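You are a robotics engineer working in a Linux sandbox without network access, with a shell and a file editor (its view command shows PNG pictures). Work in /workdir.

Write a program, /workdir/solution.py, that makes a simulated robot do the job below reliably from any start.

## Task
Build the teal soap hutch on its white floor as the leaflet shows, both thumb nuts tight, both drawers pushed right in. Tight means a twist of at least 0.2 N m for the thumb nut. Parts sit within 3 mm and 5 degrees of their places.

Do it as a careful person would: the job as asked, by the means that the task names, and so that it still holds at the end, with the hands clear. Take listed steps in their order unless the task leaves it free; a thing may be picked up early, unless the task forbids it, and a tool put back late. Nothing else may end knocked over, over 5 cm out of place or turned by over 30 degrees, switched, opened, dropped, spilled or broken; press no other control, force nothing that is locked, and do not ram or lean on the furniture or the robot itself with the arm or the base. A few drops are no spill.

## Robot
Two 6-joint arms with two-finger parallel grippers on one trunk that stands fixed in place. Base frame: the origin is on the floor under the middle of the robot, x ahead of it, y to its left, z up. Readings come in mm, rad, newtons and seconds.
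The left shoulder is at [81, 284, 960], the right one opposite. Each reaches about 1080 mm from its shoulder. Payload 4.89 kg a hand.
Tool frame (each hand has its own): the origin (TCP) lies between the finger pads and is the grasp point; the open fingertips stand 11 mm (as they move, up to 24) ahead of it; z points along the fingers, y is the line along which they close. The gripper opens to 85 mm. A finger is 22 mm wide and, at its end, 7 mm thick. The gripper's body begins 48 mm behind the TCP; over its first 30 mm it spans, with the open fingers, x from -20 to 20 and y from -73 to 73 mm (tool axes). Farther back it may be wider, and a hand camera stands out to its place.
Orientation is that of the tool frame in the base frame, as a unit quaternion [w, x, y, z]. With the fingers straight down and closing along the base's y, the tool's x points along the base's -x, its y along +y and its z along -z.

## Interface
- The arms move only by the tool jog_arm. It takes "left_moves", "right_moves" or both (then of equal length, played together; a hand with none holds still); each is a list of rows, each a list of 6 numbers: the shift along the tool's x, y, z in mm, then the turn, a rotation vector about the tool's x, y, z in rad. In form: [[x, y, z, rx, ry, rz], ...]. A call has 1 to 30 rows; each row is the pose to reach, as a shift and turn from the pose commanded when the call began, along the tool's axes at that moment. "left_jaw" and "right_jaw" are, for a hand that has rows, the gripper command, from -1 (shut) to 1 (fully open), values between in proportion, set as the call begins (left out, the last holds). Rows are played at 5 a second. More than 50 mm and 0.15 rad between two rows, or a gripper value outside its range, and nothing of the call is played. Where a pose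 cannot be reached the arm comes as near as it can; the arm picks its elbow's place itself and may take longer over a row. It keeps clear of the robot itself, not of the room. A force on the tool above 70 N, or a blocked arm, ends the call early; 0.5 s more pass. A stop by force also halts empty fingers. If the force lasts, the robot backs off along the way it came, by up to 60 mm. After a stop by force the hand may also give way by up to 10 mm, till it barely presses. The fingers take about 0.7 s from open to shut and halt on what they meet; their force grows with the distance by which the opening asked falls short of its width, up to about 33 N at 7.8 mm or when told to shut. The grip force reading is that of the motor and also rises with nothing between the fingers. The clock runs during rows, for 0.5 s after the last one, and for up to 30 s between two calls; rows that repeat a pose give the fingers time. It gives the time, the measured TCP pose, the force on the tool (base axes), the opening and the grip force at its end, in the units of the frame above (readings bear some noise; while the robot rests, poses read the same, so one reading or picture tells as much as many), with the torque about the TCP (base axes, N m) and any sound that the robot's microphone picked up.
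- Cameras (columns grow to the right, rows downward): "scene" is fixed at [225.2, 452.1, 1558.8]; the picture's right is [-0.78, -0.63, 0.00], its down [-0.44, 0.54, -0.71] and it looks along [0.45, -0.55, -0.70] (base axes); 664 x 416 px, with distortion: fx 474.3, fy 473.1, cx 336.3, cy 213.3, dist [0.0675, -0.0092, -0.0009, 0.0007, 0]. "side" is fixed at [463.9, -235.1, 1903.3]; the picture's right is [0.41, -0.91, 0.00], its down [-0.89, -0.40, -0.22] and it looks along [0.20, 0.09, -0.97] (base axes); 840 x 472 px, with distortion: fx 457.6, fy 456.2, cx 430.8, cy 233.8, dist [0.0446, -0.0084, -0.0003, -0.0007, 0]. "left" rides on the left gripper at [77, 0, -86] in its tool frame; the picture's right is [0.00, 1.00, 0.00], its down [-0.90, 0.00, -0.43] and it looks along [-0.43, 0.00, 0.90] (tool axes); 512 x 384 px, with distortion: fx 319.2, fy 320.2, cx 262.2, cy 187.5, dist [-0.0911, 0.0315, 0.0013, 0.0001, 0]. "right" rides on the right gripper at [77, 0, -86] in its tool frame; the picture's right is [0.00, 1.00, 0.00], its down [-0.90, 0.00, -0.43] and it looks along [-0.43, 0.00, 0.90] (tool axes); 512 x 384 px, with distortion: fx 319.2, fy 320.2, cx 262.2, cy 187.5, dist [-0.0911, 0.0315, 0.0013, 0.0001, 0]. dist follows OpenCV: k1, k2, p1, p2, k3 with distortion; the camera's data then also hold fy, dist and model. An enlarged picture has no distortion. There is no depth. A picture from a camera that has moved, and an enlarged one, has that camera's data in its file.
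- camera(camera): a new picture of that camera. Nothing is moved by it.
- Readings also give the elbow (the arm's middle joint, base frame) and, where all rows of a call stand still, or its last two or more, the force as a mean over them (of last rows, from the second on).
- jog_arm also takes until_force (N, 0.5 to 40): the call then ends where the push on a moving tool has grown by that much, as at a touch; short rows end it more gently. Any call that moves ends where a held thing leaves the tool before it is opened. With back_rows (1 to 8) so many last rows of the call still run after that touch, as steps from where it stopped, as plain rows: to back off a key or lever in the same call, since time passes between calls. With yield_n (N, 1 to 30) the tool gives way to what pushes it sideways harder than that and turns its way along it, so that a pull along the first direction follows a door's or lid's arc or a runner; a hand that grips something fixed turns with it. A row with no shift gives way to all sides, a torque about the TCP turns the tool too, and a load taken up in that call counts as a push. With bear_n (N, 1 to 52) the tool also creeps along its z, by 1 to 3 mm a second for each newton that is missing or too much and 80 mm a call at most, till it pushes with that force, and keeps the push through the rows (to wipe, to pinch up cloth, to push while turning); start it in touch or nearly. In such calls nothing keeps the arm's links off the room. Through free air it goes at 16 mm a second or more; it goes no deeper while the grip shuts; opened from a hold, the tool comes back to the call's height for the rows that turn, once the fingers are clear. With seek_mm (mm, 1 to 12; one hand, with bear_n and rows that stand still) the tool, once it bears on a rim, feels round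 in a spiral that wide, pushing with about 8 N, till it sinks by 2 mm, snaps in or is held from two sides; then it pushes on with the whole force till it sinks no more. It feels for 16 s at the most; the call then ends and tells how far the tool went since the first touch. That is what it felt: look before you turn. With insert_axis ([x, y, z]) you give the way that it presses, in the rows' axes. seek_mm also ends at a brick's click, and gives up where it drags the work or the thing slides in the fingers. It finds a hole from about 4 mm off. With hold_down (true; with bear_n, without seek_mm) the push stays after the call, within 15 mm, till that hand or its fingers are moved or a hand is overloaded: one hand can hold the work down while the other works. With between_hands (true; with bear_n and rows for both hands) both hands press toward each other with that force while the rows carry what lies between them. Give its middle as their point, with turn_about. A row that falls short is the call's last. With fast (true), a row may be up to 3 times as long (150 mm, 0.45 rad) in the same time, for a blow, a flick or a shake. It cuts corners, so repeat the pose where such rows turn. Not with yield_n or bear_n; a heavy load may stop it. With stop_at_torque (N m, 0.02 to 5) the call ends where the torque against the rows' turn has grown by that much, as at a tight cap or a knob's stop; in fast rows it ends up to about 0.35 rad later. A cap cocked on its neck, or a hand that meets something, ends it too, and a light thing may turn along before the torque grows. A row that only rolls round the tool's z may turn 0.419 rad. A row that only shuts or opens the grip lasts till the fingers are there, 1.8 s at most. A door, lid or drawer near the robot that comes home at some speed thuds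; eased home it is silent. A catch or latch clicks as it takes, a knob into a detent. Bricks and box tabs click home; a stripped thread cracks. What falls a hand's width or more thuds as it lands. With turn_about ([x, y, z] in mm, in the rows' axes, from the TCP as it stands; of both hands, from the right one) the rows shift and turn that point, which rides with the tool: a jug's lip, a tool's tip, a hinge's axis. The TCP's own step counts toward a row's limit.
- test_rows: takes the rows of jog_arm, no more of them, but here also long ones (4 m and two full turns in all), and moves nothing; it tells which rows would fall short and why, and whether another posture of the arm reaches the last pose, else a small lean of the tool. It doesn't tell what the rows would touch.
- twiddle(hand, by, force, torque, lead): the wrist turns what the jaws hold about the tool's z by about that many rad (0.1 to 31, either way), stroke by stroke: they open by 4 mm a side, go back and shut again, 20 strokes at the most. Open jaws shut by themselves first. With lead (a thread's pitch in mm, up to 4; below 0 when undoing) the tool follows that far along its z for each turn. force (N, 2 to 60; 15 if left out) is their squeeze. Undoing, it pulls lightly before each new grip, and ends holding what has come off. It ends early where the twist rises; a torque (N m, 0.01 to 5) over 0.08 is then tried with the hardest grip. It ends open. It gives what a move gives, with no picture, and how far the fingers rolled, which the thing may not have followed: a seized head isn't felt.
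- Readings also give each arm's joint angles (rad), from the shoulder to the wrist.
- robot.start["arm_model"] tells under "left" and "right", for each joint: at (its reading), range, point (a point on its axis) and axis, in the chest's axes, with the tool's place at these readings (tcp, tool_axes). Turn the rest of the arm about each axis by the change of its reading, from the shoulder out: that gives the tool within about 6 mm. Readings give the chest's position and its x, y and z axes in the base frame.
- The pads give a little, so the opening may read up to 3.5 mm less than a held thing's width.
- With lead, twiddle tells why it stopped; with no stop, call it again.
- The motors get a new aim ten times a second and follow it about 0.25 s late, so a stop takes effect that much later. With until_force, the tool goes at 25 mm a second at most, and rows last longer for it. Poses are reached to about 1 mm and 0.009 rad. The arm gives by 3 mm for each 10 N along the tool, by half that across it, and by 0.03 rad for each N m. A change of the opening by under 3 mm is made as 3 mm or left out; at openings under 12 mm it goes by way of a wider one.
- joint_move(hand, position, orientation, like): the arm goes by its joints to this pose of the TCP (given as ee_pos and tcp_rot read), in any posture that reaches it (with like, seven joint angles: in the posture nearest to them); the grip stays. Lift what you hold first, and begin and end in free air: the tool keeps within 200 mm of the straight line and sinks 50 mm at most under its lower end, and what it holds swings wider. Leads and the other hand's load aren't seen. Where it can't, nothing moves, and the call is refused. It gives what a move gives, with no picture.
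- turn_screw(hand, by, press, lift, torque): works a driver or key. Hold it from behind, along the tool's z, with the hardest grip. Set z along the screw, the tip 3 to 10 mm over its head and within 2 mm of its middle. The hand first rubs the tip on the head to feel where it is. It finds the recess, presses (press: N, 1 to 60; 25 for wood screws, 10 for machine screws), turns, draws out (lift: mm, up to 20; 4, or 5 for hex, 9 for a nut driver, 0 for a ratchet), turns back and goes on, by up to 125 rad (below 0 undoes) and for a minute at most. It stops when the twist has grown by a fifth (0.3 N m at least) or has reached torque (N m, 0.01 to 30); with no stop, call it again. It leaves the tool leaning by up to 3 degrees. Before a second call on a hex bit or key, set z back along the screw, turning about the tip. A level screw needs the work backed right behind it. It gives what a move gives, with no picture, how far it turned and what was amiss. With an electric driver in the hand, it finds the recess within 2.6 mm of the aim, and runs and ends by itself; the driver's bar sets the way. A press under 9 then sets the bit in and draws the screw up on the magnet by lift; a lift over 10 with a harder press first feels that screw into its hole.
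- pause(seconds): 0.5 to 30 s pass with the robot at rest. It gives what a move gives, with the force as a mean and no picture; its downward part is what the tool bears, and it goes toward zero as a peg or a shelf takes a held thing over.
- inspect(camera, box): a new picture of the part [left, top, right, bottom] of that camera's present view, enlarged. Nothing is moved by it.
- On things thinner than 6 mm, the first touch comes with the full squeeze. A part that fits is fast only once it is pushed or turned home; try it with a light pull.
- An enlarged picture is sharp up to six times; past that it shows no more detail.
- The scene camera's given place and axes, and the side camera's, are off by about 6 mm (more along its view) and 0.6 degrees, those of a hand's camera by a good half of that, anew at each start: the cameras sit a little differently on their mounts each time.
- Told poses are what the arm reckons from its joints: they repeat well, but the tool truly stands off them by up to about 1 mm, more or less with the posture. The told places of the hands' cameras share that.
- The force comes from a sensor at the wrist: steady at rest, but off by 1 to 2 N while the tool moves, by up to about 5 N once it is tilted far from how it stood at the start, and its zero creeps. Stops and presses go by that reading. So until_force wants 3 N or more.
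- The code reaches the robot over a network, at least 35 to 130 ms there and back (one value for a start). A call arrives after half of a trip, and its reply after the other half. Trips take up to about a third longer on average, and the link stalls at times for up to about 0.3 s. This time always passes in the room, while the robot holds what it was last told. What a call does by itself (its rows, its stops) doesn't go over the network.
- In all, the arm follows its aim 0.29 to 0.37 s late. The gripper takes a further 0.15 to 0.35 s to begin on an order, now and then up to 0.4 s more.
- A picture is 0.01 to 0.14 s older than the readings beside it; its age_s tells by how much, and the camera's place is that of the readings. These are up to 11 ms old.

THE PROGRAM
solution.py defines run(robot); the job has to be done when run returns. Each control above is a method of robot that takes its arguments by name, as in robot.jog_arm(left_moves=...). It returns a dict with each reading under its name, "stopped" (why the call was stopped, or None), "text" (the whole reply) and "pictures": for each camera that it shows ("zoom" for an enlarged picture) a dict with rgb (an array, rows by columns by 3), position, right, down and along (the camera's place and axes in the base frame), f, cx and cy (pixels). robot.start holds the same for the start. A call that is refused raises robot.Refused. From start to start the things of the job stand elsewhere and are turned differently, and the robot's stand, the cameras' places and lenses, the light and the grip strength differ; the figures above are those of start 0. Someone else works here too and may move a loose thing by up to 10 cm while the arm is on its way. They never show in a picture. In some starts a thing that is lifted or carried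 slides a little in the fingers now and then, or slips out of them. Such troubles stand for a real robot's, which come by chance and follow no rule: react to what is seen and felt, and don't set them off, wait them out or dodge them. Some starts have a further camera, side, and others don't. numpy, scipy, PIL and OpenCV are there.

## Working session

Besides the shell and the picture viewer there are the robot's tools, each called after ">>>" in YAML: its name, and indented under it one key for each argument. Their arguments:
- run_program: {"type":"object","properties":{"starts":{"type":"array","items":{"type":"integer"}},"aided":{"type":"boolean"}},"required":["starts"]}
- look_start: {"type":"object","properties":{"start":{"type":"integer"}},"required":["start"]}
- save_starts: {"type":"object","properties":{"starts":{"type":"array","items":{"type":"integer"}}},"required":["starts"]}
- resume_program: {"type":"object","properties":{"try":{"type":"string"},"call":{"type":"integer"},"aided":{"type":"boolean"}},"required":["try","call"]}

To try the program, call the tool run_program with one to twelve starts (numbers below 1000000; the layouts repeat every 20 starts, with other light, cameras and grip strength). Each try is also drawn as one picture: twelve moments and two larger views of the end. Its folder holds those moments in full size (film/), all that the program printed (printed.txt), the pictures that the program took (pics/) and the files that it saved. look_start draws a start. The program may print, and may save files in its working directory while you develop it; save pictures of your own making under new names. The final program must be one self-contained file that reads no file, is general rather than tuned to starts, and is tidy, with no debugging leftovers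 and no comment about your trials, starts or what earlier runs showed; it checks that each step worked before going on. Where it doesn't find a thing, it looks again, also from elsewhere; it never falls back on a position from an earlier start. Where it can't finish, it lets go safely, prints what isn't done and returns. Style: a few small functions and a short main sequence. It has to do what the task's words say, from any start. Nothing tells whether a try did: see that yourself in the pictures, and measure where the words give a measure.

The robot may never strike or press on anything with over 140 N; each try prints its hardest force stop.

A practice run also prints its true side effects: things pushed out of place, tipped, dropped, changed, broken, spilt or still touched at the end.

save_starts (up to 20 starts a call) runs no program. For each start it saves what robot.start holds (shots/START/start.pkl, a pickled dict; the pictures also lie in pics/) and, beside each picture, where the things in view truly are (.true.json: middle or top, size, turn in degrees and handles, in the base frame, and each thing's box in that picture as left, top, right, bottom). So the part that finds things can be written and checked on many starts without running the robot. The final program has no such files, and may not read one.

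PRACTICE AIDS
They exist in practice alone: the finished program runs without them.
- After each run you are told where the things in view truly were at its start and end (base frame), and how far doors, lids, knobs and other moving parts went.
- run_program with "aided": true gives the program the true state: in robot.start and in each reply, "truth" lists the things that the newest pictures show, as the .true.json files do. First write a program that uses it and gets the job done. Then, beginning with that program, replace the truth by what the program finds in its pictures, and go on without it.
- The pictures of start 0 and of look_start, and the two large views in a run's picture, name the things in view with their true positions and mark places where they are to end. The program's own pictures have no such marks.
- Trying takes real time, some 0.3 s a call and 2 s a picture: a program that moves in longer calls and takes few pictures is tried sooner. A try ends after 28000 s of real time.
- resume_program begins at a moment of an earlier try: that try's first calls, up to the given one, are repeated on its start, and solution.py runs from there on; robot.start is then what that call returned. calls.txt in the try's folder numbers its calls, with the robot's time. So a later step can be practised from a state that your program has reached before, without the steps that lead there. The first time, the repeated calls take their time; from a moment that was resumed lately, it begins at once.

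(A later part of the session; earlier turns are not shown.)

```bash
cd /workdir; wc src/*; ls tmp | head -100; ls
```

```text
  263  1990 13170 src/a2_parts.py
  173   790  6018 src/a_geom.py
  113   791  6588 src/b2_search.py
  239  1711 13548 src/b_see.py
  241  1539 13011 src/c_arm.py
  151  1084  7724 src/d_plan.py
  176  1161  9134 src/e_find.py
  357  1796 14942 src/f_build.py
  131  1082  8848 src/zdev.py
 1844 11944 92983 total
D.json
a.py
a.txt
b.txt
base.py
cA.py
cB.py
cal.py
calx.py
cases.py
cat.py
chaos.py
col.py
d1.py
d2.py
d3.py
d4.py
d5.py
dbg.py
dimfit.py
dims.py
e1.py
e2.py
e3.py
e4.py
e5.py
f1.txt
f2.txt
fails.py
feas.py
g1.txt
g2.txt
geo.py
jit.py
l1.png
l2.png
lay.py
lay.txt
lc.sh
lg.sh
lib.py
m.txt
m1.png
m18.txt
m2.png
m2.txt
m5.txt
mk12
mk18
mk2
mk5
mk7
mock.py
mont.py
n1.py
n2.py
n3.py
n4.py
o0.txt
o1.txt
o2.txt
old_solution_2219.py
ov.py
p1.py
p1_0.pkl
p1_12.pkl
p2.py
p3.py
p4.py
p5.py
p6.py
poses0.pkl
probe.py
rp.py
scenes0.png
scenes12.png
scenes18.png
scenes6.png
sol_m.py
src_v1
src_v2
src_v3
src_v4
src_v5
src_v6
src_v7
st.py
sub.py
sv.py
t1.py
t2.py
t3.py
t4.py
t5.py
t6.py
t7.py
t8.py
tw.py
v1.py
v2.py
build.py
pics
runs
shots
solution.py
src
start0
tmp
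```

```bash
cd /workdir; cat src/f_build.py
```

```text
# ---------------------------------------------------------------- taking a part

def glance(cell, arm, part):
    """Measures with one picture where the part lies; tells whether it is still there."""
    spread = np.sqrt(np.square([[2, 2, 0.3], [0.005, 0.005, 0.02]]) @ part.pose[:3, :3] ** 2).ravel()
    score, pose = likeness([arm.snap(part.points(), part.detail)], part, cell.others(part), spread, wobble=(0.1, 0.0003))
    if score > STILL_THERE:
        part.pose = pose
    return score > STILL_THERE


def grasp(arm, grip):
    """Shuts the fingers; tells whether the part is between them."""
    arm.jaws(0)
    return abs(arm.opening - grip.width + 1) < 3.5


def approach(cell, plan, part):
    """Leads the open fingers to their grip, after a look whether the part is still there."""
    arm, grip = plan.arm, plan.take @ plan.grip.pose
    arm.other.park()
    arm.travel(part.pose @ grip @ shift(z=-STAND_OFF), wider(plan.grip))
    if not glance(cell, arm, part):
        raise Trouble(f"the {part.name} is not where it was")
    arm.slide(part.pose @ grip @ shift(z=-48))
    arm.slide(part.pose @ grip, 5, until_force=8)


def take(cell, plan, part):
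    arm = plan.arm
    approach(cell, plan, part)
    if not grasp(arm, plan.grip):
        arm.jaws(wider(plan.grip))
        raise Trouble(f"the fingers missed the {part.name}")
    part.pose = part.pose @ plan.take
    arm.load, arm.grip = part, inv(part.pose) @ arm.pose
    for pose in [move @ arm.aim for move in way_out(part)]:
        arm.slide(pose, 10)


def drag(cell, plan, part):
    """Presses the open fingertips on a part that no grip gets at, and drags it to the goal."""
    arm = plan.arm
    approach(cell, plan, part)
    arm.play([arm.aim] * 8, bear_n=10)
    arm.slide(plan.goal.pose @ inv(part.pose) @ arm.aim, 3, bear_n=10)
    part.pose = plan.goal.pose
    draw_back(arm)


# ---------------------------------------------------------------- putting a part in

SNUG = np.array([1.5, 1.5, 1.5, 0.006, 0.006, 0.006])
NUDGES = [(0, 0), (0, 0), (0, 1), (0, -1), (1, 0), (-1, 0)]
PITCH = 1.0
TIGHT = 0.2  # N m


def observe(plan, part, along):
    """Takes the other hand's camera to the front or the side of the goal, whichever looks more nearly along a line."""
    arm, way = plan.arm, plan.way
    sight = max((X, -arm.other.side * Y), key=lambda sight: abs(sight @ along))
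    arm.other.watch(surroundings(part, [part.pose, plan.goal.pose]), sight - 0.6 * Z,
                    keep_off=[pose @ arm.grip for pose in way.held + way.after])


def measure(cell, plan, part, guesses, thorough=False):
    """Measures the part against the things that take it; tells whether it was seen.

    Guesses are poses with their spreads, the likeliest first. Both cameras take a picture;
    to be thorough the free one takes another from a right angle.
    """
    points, free = surroundings(part, [pose for pose, _ in guesses]), plan.arm.other
    pictures = [plan.arm.snap(points, part.detail), free.snap(points, part.detail)]
    if thorough:
        observe(plan, part, pictures[1].pose[:3, 0])
        pictures.append(free.snap(points, part.detail))
    fit(pictures, cell.things, {}, cell.hutch, wobble=(2, 0.003))
    mates, options = [thing for thing in cell.hutch if thing.name in plan.goal.mates], []
    for pose, spread in guesses:
        score, pose = likeness(pictures, part.at(pose), cell.others(part), spread, mates, wobble=(0.7, 0.001))
        options.append((score - 0.05 * bool(options), pose))
        if options[0][0] > 0.85:
            break
    score, part.pose = max(options, key=lambda option: option[0])
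    return score > STILL_THERE


def measure_grip(cell, plan, thorough=False):
    """Finds how the load sits in the fingers: as before, or slid or swung between the pads.
    Gives by how much that has changed, which is without end if it is not seen."""
    arm, part = plan.arm, plan.arm.load
    across, before = np.abs(arm.grip[:3, 1]), part.pose
    moves = [shift(z=-3), shift(z=-15), *(turn_at(arm.pose[:3, 3], arm.pose[:3, 1], angle) for angle in (-12, 12, -24, 24, -36, 36))]
    guesses = [(before, SNUG), *((move @ before, np.r_[5 - 3.5 * across, 0.005 + 0.06 * across]) for move in moves)]
    if not (measure(cell, plan, part, guesses[:3], thorough) or measure(cell, plan, part, guesses, not thorough)):
        part.pose = before
        return np.inf
    arm.grip = inv(part.pose) @ arm.pose
    return offset(part, before)


def line_up(cell, plan):
    """Holds the load right at the start of its way in; gives that way."""
    arm, change = plan.arm, measure_grip(cell, plan)
    point = placed(arm.grip @ inv(plan.grip.pose), plan.grip.point)
    way = best_way(cell, arm, arm.load, plan.grip._replace(pose=arm.grip, point=point), plan.goal, [plan.way.turn], SLACK)
    for _ in range(3):
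        if change + way.cost < np.inf:
            arm.slide(way.held[0] @ arm.grip, 8)
            change = measure_grip(cell, plan, thorough=True)
            if change < 3:
                return way
    raise Trouble(f"the {arm.load.name} does not sit right in the fingers")


def follow(arm, poses, finish):
    """Leads the load gently through the poses and finishes there; tells whether that worked, and backs out if not."""
    back = []
    for pose in poses:
        back.insert(0, arm.aim)
        stride = np.clip(apart(arm.load.pose, pose)[0] / 10, 1.2, 5)
        if arm.slide(pose @ arm.grip, stride, until_force=7) and offset(arm.load, pose) > 2.5:
            break
    else:
        if finish():
            return True
    for pose in back:
        arm.slide(pose, 8)
    return False


def put_in(cell, plan, part):
    arm = plan.arm
    arm.travel(READY @ plan.way.held[0] @ arm.grip)
    observe(plan, part, arm.pose[:3, 1])
    for nudge in NUDGES:
        way = line_up(cell, plan)
        if follow(arm, [shift(*nudge) @ pose for pose in way.held], lambda: way.finish(cell, plan, way)):
            return
        arm.slide(READY @ arm.aim, 8)
    raise Trouble(f"the {part.name} does not go in")


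# ---------------------------------------------------------------- the last touch for each kind of part

def release(plan, depth=14):
    """Lowers the load till it rests on something, and opens the fingers."""
    plan.arm.slide(shift(z=-depth) @ plan.arm.aim, 1.2, until_force=4)
    plan.arm.load = None
    plan.arm.jaws(wider(plan.grip))


def draw_back(arm):
    arm.slide(arm.aim @ shift(z=-40), 5, until_force=5)


def check(cell, plan, part):
    """Draws the hand back and measures where the part has ended, once more if that seems off its goal."""
    draw_back(plan.arm)
    for thorough in (False, True):
        seen = measure(cell, plan, part, [(plan.goal.pose, SNUG), (part.pose, 4 * SNUG)], thorough)
        if seen and offset(part, plan.goal.pose) < SEATED:
            break
    if not seen:
        raise Trouble(f"the {part.name} is not where it was put")
    return True


def set_down(cell, plan, way):
    part = plan.arm.load
    release(plan)
    return check(cell, plan, part)


def feet_in(cell, plan):
    """Tells whether both corners of the leaning panel are seen in the grooves."""
    seen = measure_grip(cell, plan) < np.inf
    heights = placed(inv(plan.goal.pose) @ plan.arm.load.pose, plan.arm.load.corners)[:, 2]
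    print("  feet", heights.reshape(2, 2, 2).min((0, 2)) - CHEEK_HEIGHT)
    return seen and heights.reshape(2, 2, 2).min((0, 2)).max() < CHEEK_HEIGHT - 1.6


def lower_in(cell, plan, way):
    return feet_in(cell, plan) and follow(plan.arm, way.after, lambda: set_down(cell, plan, way))


def reach_under(cell, arm, part, poses):
    """Leads the open fingers under the panel, if they get there; gives the poses that let it down and draw them out."""
    if strain(arm, poses, poses, WIDE, cell.obstacles(part), SLACK) == np.inf or not arm.route(poses[0]):
        return []
    arm.travel(poses[0], WIDE)
    return poses[:1] if arm.slide(poses[1], 12) else poses[2:]


def stand_up(cell, plan, way):
    """Pushes the leaning panel upright, so that it slides down its grooves, on the other hand's fingers if they reach."""
    arm, part, home = plan.arm, plan.arm.load, plan.goal.pose
    if not feet_in(cell, plan):
        return False
    way_down = reach_under(cell, arm.other, part, way.helper)
    leaning, arm.load = arm.aim, None
    arm.jaws(wider(plan.grip) - 4)
    arm.slide(way.after[0] @ arm.grip, 4, opening=LOOSE)
    arm.slide(way.after[1] @ arm.grip, 3, until_force=5)
    for pose in way_down:
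        arm.other.slide(pose, 5, until_force=10)
    part.pose = home
    observe(plan, part, X)
    measure(cell, plan, part, [(home, SNUG), (home @ shift(z=CHEEK_HEIGHT), 4 * SNUG)])
    if offset(part, home) < 50:
        return check(cell, plan, part)
    arm.slide(leaning, 3, until_force=5)
    if not grasp(arm, plan.grip):
        raise Trouble("the back panel is stuck in its grooves")
    arm.load, part.pose = part, arm.pose @ inv(arm.grip)
    return False


def felt_twist(arm, centre):
    """The twist that the wrist feels about the upright line through the centre."""
    lever = (arm.pose[:3, 3] - centre) / 1000
    return arm.read("ft_torque")[2] + np.cross(lever, arm.read("ft_force"))[2]


def wind(plan, stroke, limit):
    """Turns the gripped nut by one stroke and lets go. Where the twist reaches the limit, the hand creeps on
    till that is ample or grows no more. Gives the twist that the nut then took."""
    arm, centre, twists = plan.arm, plan.goal.pose[:3, 3], []
    ample = felt_twist(arm, centre) + 2.3 * TIGHT
    if arm.play(stroke, stop_at_torque=limit):
        for count in range(14):
            arm.play([turn_at(centre, Z, -2.5) @ arm.aim] * 3)
            twists.append(felt_twist(arm, centre))
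            if twists[-1] > ample or count - np.argmax(twists) > 3:
                break
    arm.jaws(wider(plan.grip))
    print("  twist", twists and round(np.mean(sorted(twists)[-2:]) - felt_twist(arm, centre), 2))
    return np.mean(sorted(twists)[-2:]) - felt_twist(arm, centre) if twists else 0.0


def screw_on(cell, plan, way):
    """Turns the nut down stroke by stroke, slowly once it nears the roof, till it is tight.
    The more strokes in a row say so, the less margin is kept for the sensor's noise."""
    def swing(start, end, step):
        return [way.after[0] @ turn(Z, -angle) @ arm.grip for angle in np.linspace(start, end, int(abs(end - start) / step) + 2)[1:]]

    arm, part = plan.arm, plan.arm.load
    arm.slide(shift(z=-6) @ arm.aim, 1, until_force=4)
    seen = measure_grip(cell, plan) < np.inf
    height = part.pose[2, 3] - plan.goal.pose[2, 3]
    if not seen or height > 8.2:
        return False
    span, lift, twists, arm.load = apart(way.after[0], way.after[-1])[1], shift(z=height - 1), [0.0], None
    while height > -7 and len(twists) < 90:
        if not grasp(arm, plan.grip):
            arm.jaws(wider(plan.grip))
            raise (Trouble if len(twists) < 4 else Failure)("the fingers missed the thumb nut")
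        step, limit = (7.6, 2.2 * TIGHT) if height > 1.5 else (4.1, 1.25 * TIGHT)
        twists.append(wind(plan, [lift @ pose for pose in swing(0, span, step)], limit))
        if any(min(twists[-count:]) > TIGHT * (1 + count ** -2) for count in (1, 2, 3)):
            part.pose = plan.goal.pose
            draw_back(arm)
            return True
        angle = apart(way.after[0] @ arm.grip, arm.aim)[1]
        height, lift = height - PITCH * angle / 360, SAME
        arm.play(swing(angle, 0, 7.6))
        arm.sync()
    raise Failure("the thumb nut does not get tight")


def push_home(cell, plan, way):
    """Lets the drawer go, half way in, and eases it home with the fingertips, one on each side of its knob."""
    arm, part, options = plan.arm, plan.arm.load, []
    release(plan)
    draw_back(arm)
    for grip in pinches([(-80, 0, 24)], 0, 26, range(30, 71, 10)):
        near = [shift(-18) @ part.pose @ grip.pose, shift(-8) @ plan.goal.pose @ grip.pose]
        options.append((strain(arm, near, near, wider(grip), cell.obstacles(part)) + 99 * (near[0][0, 2] < 0), near, grip))
    _, near, grip = min(options, key=lambda option: option[0])
    arm.travel(near[0] @ shift(z=-20), wider(grip))
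    arm.slide(near[0], 10)
    arm.slide(near[1], 3, until_force=8)
    part.pose = plan.goal.pose
    for _ in range(3):
        touched = arm.slide(shift(16) @ arm.aim, 0.6, until_force=4)
        gap = part.distance(gripper(round(arm.opening)).at(arm.pose).points()).min()
        print("  gap", gap)
        if touched and gap < 1.5:
            draw_back(arm)
            return True
    raise Failure("the drawer does not go right in")


# ---------------------------------------------------------------- the job

def let_go(arm):
    """Sets the load down where it is, if there is one."""
    if arm.load:
        part, arm.load = arm.load, None
        arm.slide(shift(z=BENCH - 5 - part.points()[:, 2].min()) @ arm.aim, 3, until_force=4)
        part.pose = arm.pose @ inv(arm.grip)
        arm.jaws(min(arm.opening + 14, WIDE))


def handle(cell, part, next_plan):
    """Moves the part by one plan after another, starting afresh from wherever a mishap leaves it."""
    plan = origin = None
    for _ in range(10):
        undoing = plan and plan.arm.load
        plan = way_back(cell, plan, part, origin) if undoing else next_plan(cell, part)
        if plan is None:
            return
        try:
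            if plan.way.finish is drag:
                origin = part.pose
                drag(cell, plan, part)
                continue
            if not undoing:
                origin = part.pose @ plan.take
                take(cell, plan, part)
            put_in(cell, plan, part)
        except Trouble as trouble:
            print(f"Trying again: {trouble}.")
            if undoing or not plan.arm.load:
                let_go(plan.arm)
                draw_back(plan.arm)
                search(cell, part, origin)
    raise Failure(f"the {part.name} does not get to its place")


def stand_clear(arm):
    """Sets down what the hand may still hold, and takes the arm out of the way."""
    with contextlib.suppress(Failure):
        if arm.load:
            let_go(arm)
            draw_back(arm)
        arm.park()


def run(robot):
    cell = Cell(robot)
    parts = [*map(dowel, HOLES), cheek("right cheek", -1), cheek("left cheek", 1), panel(), shelf(), rod(), roof(),
             nut(-1), nut(1), drawer(1), drawer(-1)]
    try:
        find_all(cell, parts)
        handle(cell, parts[9], functools.partial(way_aside, built=parts[:9]))
        for part in parts:
            handle(cell, part, way_home)
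            part.pose = part.home.pose
            cell.hutch.append(part)
    except Failure as failure:
        print(f"Stopped: {failure}. Not done:", ", ".join(part.name for part in parts if part not in cell.hutch))
    for arm in cell.arms:
        stand_clear(arm)
```

```bash
cd /workdir; cat src/a_geom.py src/a2_parts.py
```

```text
"""Builds the soap hutch in the leaflet's order, guided by the two hand cameras.

Lengths are in mm and poses are 4 x 4 matrices in the base frame. A part's own axes are those
that it has in the finished hutch: x to the back, y to the left, z up.
"""
import collections
import contextlib
import copy
import functools
import itertools

import cv2
import numpy as np
from scipy.linalg import eigh
from scipy.spatial.distance import cdist
from scipy.spatial.transform import Rotation

X, Y, Z = np.eye(3)
SAME = np.eye(4)
BENCH = 740.0


class Failure(Exception):
    """What ends the job."""


class Trouble(Failure):
    """A step that did not work, but may be tried again."""


class Blocked(Trouble):
    """A move through free air that did not get there."""


# ---------------------------------------------------------------- poses

def shift(x=0.0, y=0.0, z=0.0):
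    pose = np.eye(4)
    pose[:3, 3] = x, y, z
    return pose


def twist(step):
    """The pose that shifts by step[:3] and turns by the rotation vector step[3:]."""
    pose = shift(*step[:3])
    pose[:3, :3] = cv2.Rodrigues(np.array(step[3:], float))[0]
    return pose


def turn(axis, degrees):
    pose = np.eye(4)
    pose[:3, :3] = cv2.Rodrigues(axis * np.radians(degrees))[0]
    return pose


def turn_at(point, axis, degrees):
    return shift(*point) @ turn(axis, degrees) @ inv(shift(*point))


def fingers_down(yaw, tilt):
    """The tool with its fingers down, tilted forward about the line along which they close."""
    return turn(Z, yaw) @ turn(Y, 180 - tilt)


def inv(pose):
    return np.linalg.inv(pose)


def step_between(a, b):
    """The shift and turn that lead from pose a to pose b, along the axes of a."""
    way = inv(a) @ b
    return np.r_[way[:3, 3], Rotation.from_matrix(way[:3, :3]).as_rotvec()]


def apart(a, b):
    """How far two poses lie apart, in mm and degrees."""
    step = step_between(a, b)
    return np.linalg.norm(step[:3]), np.degrees(np.linalg.norm(step[3:]))


def placed(pose, points):
    return np.asarray(points) @ pose[:3, :3].T + pose[:3, 3]


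def unit(v):
    return v / np.maximum(np.linalg.norm(v, axis=-1, keepdims=True), 1e-9)


# ---------------------------------------------------------------- shapes

def loft(colour, outlines, axis, levels):
    """The faces and edges of a solid that has these outlines at rising levels along the axis 0, 1 or 2."""
    rings = np.array([np.insert(np.array(outline, float), axis, level, 1) for outline, level in zip(outlines, levels)])
    up = np.eye(3)[axis]
    if np.cross(rings[0], np.roll(rings[0], -1, 0)).sum(0) @ up < 0:
        rings = rings[:, ::-1]
    ahead = np.roll(rings, -1, 1)
    sides = unit(np.cross(ahead[:-1] - rings[:-1], rings[1:] - rings[:-1]))
    normals = np.concatenate([[sides[0] * 0 - up], sides, [sides[0] * 0 + up]])
    faces, edges = [(rings[0], -up, colour, False), (rings[-1], up, colour, False)], []
    for k, i in np.ndindex(rings.shape[:2]):
        edges.append((rings[k, i], ahead[k, i], normals[k, i], normals[k + 1, i]))
        if k < len(sides):
            rounded = max(sides[k, i] @ sides[k, i - 1], sides[k, i] @ sides[k, (i + 1) % len(rings[k])]) > 0.8
            faces.append((np.array([rings[k, i], ahead[k, i], ahead[k + 1, i], rings[k + 1, i]]), sides[k, i], colour, rounded))
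            edges.append((rings[k, i], rings[k + 1, i], sides[k, i - 1], sides[k, i]))
    return faces, edges


def prism(colour, outline, axis, low, high):
    return loft(colour, [outline] * 2, axis, sorted((low, high)))


def box(colour, xs, ys, zs):
    return prism(colour, [(xs[0], ys[0]), (xs[1], ys[0]), (xs[1], ys[1]), (xs[0], ys[1])], 2, *zs)


def arc(centre, radius, start, end, count):
    angles = np.radians(np.linspace(start, end, count))
    return list(np.c_[np.cos(angles), np.sin(angles)] * radius + centre)


def peg(colour, centre, width, axis, low, high):
    return prism(colour, arc(centre, width / 2, 0, 342, 20), axis, low, high)


def turned(colour, centre, widths, levels):
    return loft(colour, [arc(centre, width / 2, 0, 342, 20) for width in widths], 2, levels)


def unmarked(solid):
    """A solid that hides and bars things, but whose own edges are not looked for."""
    faces, edges = solid
    return faces, [(a, b, 0 * a, 0 * b) for a, b, _, _ in edges]


def moved(pose, solids):
    axes = pose[:3, :3]
    return [([(placed(pose, corners), axes @ normal, *look) for corners, normal, *look in faces],
             [(*placed(pose, (a, b)), axes @ one, axes @ other) for a, b, one, other in edges]) for faces, edges in solids]


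def both(size):
    return -size / 2, size / 2


class Thing:
    """A rigid thing made of prisms, with its pose as last measured."""

    def __init__(self, name, solids, pose=None):
        self.name, self.solids, self.pose = name, solids, pose
        self.faces = [face for faces, _ in solids for face in faces]
        self.edges = np.array([edge for _, edges in solids for edge in edges])
        ends = [np.array(edges)[:, :2].reshape(-1, 3) for _, edges in solids]
        self.boxes = np.array([(corners.min(0), corners.max(0)) for corners in ends])
        self.dots = np.vstack([np.linspace(a, b, int(np.linalg.norm(b - a) / 12) + 2) for a, b, _, _ in self.edges])
        self.dots = self.dots[np.unique(np.round(self.dots / 3), axis=0, return_index=True)[1]]
        self.corners = np.array(list(itertools.product(*zip(self.dots.min(0), self.dots.max(0)))))

    def points(self):
        return placed(self.pose, self.dots)

    def distance(self, points):
        """How far each point lies outside the boxes round the solids."""
        local = placed(inv(self.pose), points)[:, None]
        out = np.maximum(self.boxes[:, 0] - local, local - self.boxes[:, 1])
        return (np.linalg.norm(np.maximum(out, 0), axis=2) + np.minimum(out.max(2), 0)).min(1)

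    def at(self, pose):
        """The same thing, thought of as lying elsewhere."""
        other = copy.copy(self)
        other.pose = pose
        return other


# ---------------------------------------------------------------- the parts

HOLES = [(x, y) for y in (-135, 135) for x in (40, -55)]
PEGS = (-54, -18, 18, 54)
FLOOR_TOP, CHEEK_HEIGHT, DOWEL_DEPTH = 18.0, 165.0, 13.0
LOOSE = 38.0  # the opening at which the back panel can swing upright between leaning fingers


def floor_shape():
    jig = [unmarked(box("wood", (x * i, 103 * i), (y * j, 168 * j), (0, 11)))
           for i in (-1, 1) for j in (-1, 1) for x, y in ((48, 150.5), (85.5, 111))]
    return [box("white", (-84.9, 85), both(300), (0, 18)), box("teal", (-85, -84.9), both(300), (0, 17.9)),
            box("wood", (-75, 65), both(8), (18, 29.5)), *(peg("dark", hole, 10.3, 2, 18, 18.05) for hole in HOLES), *jig]


def dowel_shape():
    return [turned("wood", (0, 0), (5.3, 8, 8, 5.3), (0, 2.5, 32.5, 35))]


def strip_shape():
    return [box("wood", both(30), both(160), (-5, 12.5)), *(peg("dark", (0, y), 10.3, 2, 12.5, 12.55) for y in PEGS),
            *(peg("white", (0, y), 7, 2, 12.5, 12.55) for y in (-72, 72))]


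def comb_shape():
    bars = [(x - 9, x + 9) for x in (-24.5, 60.5)]
    return [*(box("wood", xs, ys, (-5, 34.5)) for xs in bars for ys in ((-22, -8), (8, 62), (78, 132), (139, 156.5))),
            *(unmarked(box("wood", xs, (-21.9, 156.4), (-5, -0.1))) for xs in bars)]


def rests_shape():
    return [*(box("wood", (6 * i, 22 * i), (90.5 * j, 108.5 * j), (-29, 3.5)) for i in (-1, 1) for j in (-1, 1)),
            *(unmarked(box("wood", both(43), (90.6 * j, 108.4 * j), (-29, -5))) for j in (-1, 1))]


def cheek_shape(inward):
    low = [(-85, 0), (85, 0), (85, 100), (-54, 100), (-54, 86.7), (-66, 86.7), (-66, 100), *arc((-73, 88), 12, 90, 180, 5)]
    high = [(85, 100), (85, 165), *arc((22, 145), 20, 90, 180, 6), *arc((-33, 135), 35, 0, -90, 8)]
    return [prism("teal", low, 1, *both(15)), prism("teal", high, 1, *both(15)), peg("steel", (35, 0), 5.7, 2, 165, 190),
            box("wood", (-74, 66), (7.5 * inward, 15.5 * inward), (52, 60)),
            box("wood", (70.5, 77.2), (1.5 * inward, 7.52 * inward), (1, 165.02))]


def shelf_shape():
    return [box("white", (-68, 77), both(253), (0, 8.6)), box("white", (-77, -68), both(253), (0, 19.4)),
            box("white", (-40, 77), both(9), (8.6, 41.4))]


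def rod_shape():
    return [peg("steel", (0, 0), 9.5, 1, *both(289)), *(peg("steel", (0, 0), 15, 1, s * 144.5, s * 154) for s in (-1, 1))]


def roof_shape():
    return [box("teal", both(75), both(300), (0, 15)), box("teal", (28.5, 37.5), both(220), (15, 43)),
            *(peg("dark", (-12.5, y), 7.5, 2, 15, 15.05) for y in (-135, 135))]


def nut_shape():
    return [peg("brass", (0, 0), 18.3, 2, 0, 4.8), turned("brass", (0, 0), (27, 27, 22.5), (4.8, 15.7, 16.8))]


def drawer_shape():
    return [box("teal", (-77, -68), both(121), (0, 49.3)), box("white", (71, 77), both(109), (0, 45)),
            *(box("white", (-68, 77), (s * 54.5, s * 60.5), (0, 45)) for s in (-1, 1)),
            box("white", (-68, 71), both(109), (0, 4)),
            peg("white", (0, 27), 9, 0, -88.5, -77), peg("white", (0, 27), 17, 0, -94, -88.5)]


def fingertip(opening):
    """How far the fingertips stand ahead of the TCP."""
    return np.sqrt(57 ** 2 - (opening / 2 - 5) ** 2) - 32.6


def hand_shape(opening):
    gap, tip = opening / 2, fingertip(opening)
    finger = [(gap, tip), (gap + 7.5, tip), (gap + 7.5, tip - 8), (gap + 14, tip - 8), (gap + 14, tip - 42), (gap, tip - 42)]
    links = [(gap, tip - 43), (gap + 14, tip - 36), (gap + 32, tip - 42), (62 + 0.12 * opening, -62 - 0.3 * opening),
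             (45, -100), (0, -100), (0, -47), (0.7 * gap, -47)]
    return [*(prism("dark", np.array(part) * [side, 1], 0, *both(width))
              for part, width in ((finger, 22), (links, 36)) for side in (-1, 1)),
            box("dark", (58, 95), both(28), (-116, -80)), box("dark", (-54, -30), both(28), (-116, -80)),
            prism("dark", arc((0, 0), 39, 0, 315, 8), 2, -200, -100)]


# A grip is the tool's pose, seen from the part; play is how much wider the fingers come in, and skew how the part
# swings round as they shut. A goal is a place for a part, with the names of the things that take it there and
# a function that gives the ways in for a grip. A way holds the part's poses, seen from the goal, up to where
# a function takes over to finish, those that the hand then goes on to, and those of a helping hand.
Grip = collections.namedtuple("Grip", "cost pose width point play skew", defaults=[14, SAME])
Goal = collections.namedtuple("Goal", "pose mates ways")
Way = collections.namedtuple("Way", "cost held finish after helper turn", defaults=[(), (), SAME])
CHEEKS = ("right cheek", "left cheek")
RARE = 8.0  # the cost of a grip that is only meant for a fallen part


def pinches(points, yaw, width, tilts, cost=0.0, short=0.0):
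    """Grips whose fingertips cross one of the points, the first being the best, or end so far short of it.

    At yaw 0 they close along y.
    """
    return [Grip(cost + 0.3 * k + (tilt / 40) ** 2,
                 shift(*point) @ turn(Z, yaw + flip) @ shift(-short * np.sign(tilt)) @ fingers_down(0, tilt)
                 @ shift(-np.clip(0.3 * tilt, -11, 11), 0, -fingertip(width)), width, np.array(point, float))
            for k, point in enumerate(points) for flip in (0, 180) for tilt in tilts]


def regripped(pose, grips):
    """The same grips on a part that is turned by pose."""
    return [grip._replace(pose=inv(pose) @ grip.pose) for grip in grips]


def or_narrow(grips):
    """The grips, and the same again for tight places."""
    return grips + [grip._replace(cost=grip.cost + 4, play=6) for grip in grips]


def spins(axis, step, span=360):
    return [turn(axis, angle) for angle in range(0, span, step)]


def flat(height=0.0, step=5, span=360):
    """The ways in which a thing may stand on the bench."""
    return [shift(z=BENCH + height) @ spin for spin in spins(Z, step, span)]


def spun(rest, step, span):
    return [spin @ rest for spin in spins(Z, step, span)]


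class Part(Thing):
    """A thing to build in; lies are the ways in which it is laid out, and home is its goal."""

    alike = [SAME]  # the turns that leave it looking the same
    rests = [SAME]  # the ways in which it can be put on the bench
    falls = []  # the ways in which it may lie once it has fallen, if they are few
    pads = []  # the ways in which open fingertips can press on it to drag it
    detail = 1.0  # less if its edges are soft
    sinks = 0.0  # how deep it may stand in a hole

    def __init__(self, name, solids, lies, grips, home, **traits):
        super().__init__(name, solids)
        self.lies, self.grips, self.home = lies, grips, home
        self.size = np.ptp(self.dots, axis=0).max()
        self.small, self.tall = self.size < 50, self.corners[:, 2].max() > 100
        vars(self).update(traits)


def from_above(height, end=0.0):
    return lambda grip: [Way(0, [shift(z=z) for z in (height, height - 12, end)], set_down)]


def shelf_ways(grip):
    """Rolled, the shelf is narrower and can't catch the edge of a cheek; it is levelled between them."""
    level = [shift(-30, 0, 4), shift(z=4), SAME]
    return [Way(0, [shift(x, 0, 32) @ turn_at(4.3 * Z, X, roll) for x in (-165, -147, -30)] + level, set_down)
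            for roll in (-13, 13)]


def drawer_ways(grip):
    return [Way(0, [*(shift(x, 0, 3) for x in (-163, -135, -60)), shift(-60)], push_home)]


def panel_ways(grip):
    """The panel is set into the mouths of its grooves leaning, and drawn against their front walls. An arm that is
    too short to hold it upright then pushes it upright with loosened fingers, and the other hand lets it down."""
    def leaning(lean):
        return [shift(x, 0, CHEEK_HEIGHT + z) @ turn_at(-3 * X, Y, -lean) for x, z in ((2, 8), (2, -2), (-4.5, -2), (-1.5, -4))]

    def pushed(lean):
        tilts = turn(Y, -lean), turn_at(grip.point, Y, -lean - 15)
        return [shift(z=CHEEK_HEIGHT - 3) @ tilt @ shift((LOOSE - grip.width) / 2) for tilt in tilts]

    under = [shift(x, 0, z) @ fingers_down(0, tilt) @ shift(11, 0, -fingertip(WIDE))
             for x, z, tilt in ((-190, 150, 70), (11, 144, 70), (11, 90, 52), (10, 34, 38), (-20, 38, 38))]
    return [Way(0, leaning(14), lower_in, [shift(z=z) for z in (CHEEK_HEIGHT - 5, CHEEK_HEIGHT - 20, 80, 0)]),
            *(Way(7 + lean / 3, leaning(lean), stand_up, pushed(lean), under) for lean in range(15, 34, 3))]


def roof_ways(grip):
    """The holes have play enough for the roof to lean a little."""
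    return [Way(lean / 2, [shift(z=z) @ turn_at((-37.5, 0, 0), Y, -lean) for z in (31, 19, 0)], set_down) for lean in (0, 2, 4)]


def rod_ways(grip):
    return [Way(roll / 40, [shift(z=z) @ turn(Y, -roll) for z in (22, 11)], set_down) for roll in (0, 15, 30, 45)]


def nut_ways(grip):
    """The hand screws the nut down in strokes, the longer the better."""
    return [Way(120 / half, [shift(z=z) @ turn(Z, half) for z in (16, 6.5)], screw_on,
                [turn(Z, half * k) for k in (1, 0.5, 0, -0.5, -1)]) for half in (30, 45, 60)]


def either_way_up(turns, height):
    return [*turns, *(spin @ turn_at(height / 2 * Z, X, 180) for spin in turns)]


def dowel(hole):
    """One that has fallen over is taken at a slant, or first pulled into the open by whatever grip gets at it."""
    lying = shift(z=4) @ turn(Y, 90) @ shift(z=-17.5)
    slanted = [grip for z in (12, 2, -8) for tilt in (45, 60, 75, 90)
               for grip in pinches([(0, 0, z)], 0, 8, (tilt, -tilt), RARE, 22 * np.cos(np.radians(tilt)) - 3.3)[:2]]
    skewed = [grip._replace(cost=grip.cost + abs(angle) / 4, play=6 + abs(angle) / 2.5, skew=turn_at(grip.point + 14 * Z, X, angle))
              for grip in slanted for angle in (-40, -25, 25, 40)]
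    by_ends = pinches([(0, 0, 0.8)], 90, 35, (0,), RARE + 4) + pinches([(0, 0, 0.8)], 90, 35, (-38, 38), RARE + 4, 2)
    grips = pinches([(0, 0, 17)], 0, 8, range(-40, 41, 10))[:9] + or_narrow(slanted + regripped(lying, by_ends)) + skewed
    return Part("dowel", dowel_shape(), flat(5, span=1), grips,
                Goal(shift(*hole, FLOOR_TOP - DOWEL_DEPTH), ["floor"], from_above(DOWEL_DEPTH + 6, 3)),
                alike=either_way_up(spins(Z, 15), 35), rests=[lying], sinks=DOWEL_DEPTH,
                falls=[SAME, *spun(lying, 15, 180), *spun(turn(Y, 20), 60, 360)])


def cheek(name, side):
    """One that has fallen flat is taken by its stud."""
    grips = (pinches([(14, 0, 126), (-15, 0, 74), (-32, 0, 68)], 0, 15, range(-60, 61, 10))
             + pinches([(35, 0, 167)], 90, 5.7, (45, -45), RARE, 10.2))
    return Part(name, cheek_shape(-side), flat(5), grips,
                Goal(shift(0, 135 * side, FLOOR_TOP), ["floor", "dowel"], from_above(35 - DOWEL_DEPTH + 6)))


def panel():
    grips = [grip for y in range(-60, 61, 20)
             for grip in pinches([(0, y, 126), (0, y, 136)], 90, 6, range(-70, 71, 10), (y / 30) ** 2)]
    return Part("back panel", [box("white", both(6), both(265), (0, 162.5))], flat(5, span=180), grips,
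                Goal(shift(73.8, 0, FLOOR_TOP), CHEEKS, panel_ways), alike=either_way_up(spins(Z, 180), 162.5), rests=[])


def shelf():
    return Part("shelf", shelf_shape(), flat(), pinches([(x, 0, 13) for x in (0, 15, -15, 30, -25)], 0, 9, range(-30, 31, 10)),
                Goal(shift(-7, 0, FLOOR_TOP + 60), CHEEKS, shelf_ways))


def rod():
    grips = [grip for y in (0, -30, 30) for z, cost in ((-9, 0), (-5.3, RARE))
             for grip in pinches([(0, y, z)], 90, 9.5, range(-40, 41, 10), cost + abs(y) / 30)]
    return Part("rod", rod_shape(), flat(29, 3, 180), grips, Goal(shift(-60, 0, FLOOR_TOP + 91.5), CHEEKS, rod_ways),
                alike=spins(Z, 180), rests=[shift(z=7.5)], falls=spun(shift(z=7.5), 3, 180))


def roof():
    """It is heavy enough to swing between the pads unless it is taken near its middle."""
    grips = [grip for y in range(-60, 61, 15) for point, width, cost in (((33, y, 19), 9, 0), ((0, y, 3.5), 75, 1))
             for grip in pinches([point], 90, width, range(-60, 61, 10), cost + (y / 18) ** 2)]
    return Part("roof", roof_shape(), flat(step=4), grips,
                Goal(shift(47.5, 0, FLOOR_TOP + CHEEK_HEIGHT), CHEEKS, roof_ways),
                pads=pinches([(-8, 0, 19)], 0, WIDE, range(-30, 31, 10)))


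def nut(side):
    """One that has fallen over is righted by a quarter turn at a time."""
    edgeways, over = shift(z=13.5) @ turn(Y, 90) @ shift(z=-10), turn_at(8.4 * Z, X, 180)
    slanted = pinches([(0, 0, 2.5)], 0, 27, (45, -45), RARE, 3.5)
    return Part("thumb nut", nut_shape(), flat(span=1),
                or_narrow(pinches([(0, 0, 4)], 0, 27, range(-40, 41, 10))[:9] + slanted + regripped(over, slanted)),
                Goal(shift(35, 135 * side, FLOOR_TOP + CHEEK_HEIGHT + 15), CHEEKS, nut_ways),
                alike=spins(Z, 15), rests=[SAME, edgeways], falls=[SAME, over, *spun(edgeways, 30, 360)], detail=0.45)


def drawer(side):
    return Part("drawer", drawer_shape(), flat(), pinches([(-72.5, y, 24) for y in (25, -25)], 90, 9, range(-30, 31, 10)),
                Goal(shift(-6.2, 65.75 * side, FLOOR_TOP), ["floor", *CHEEKS], drawer_ways))
```

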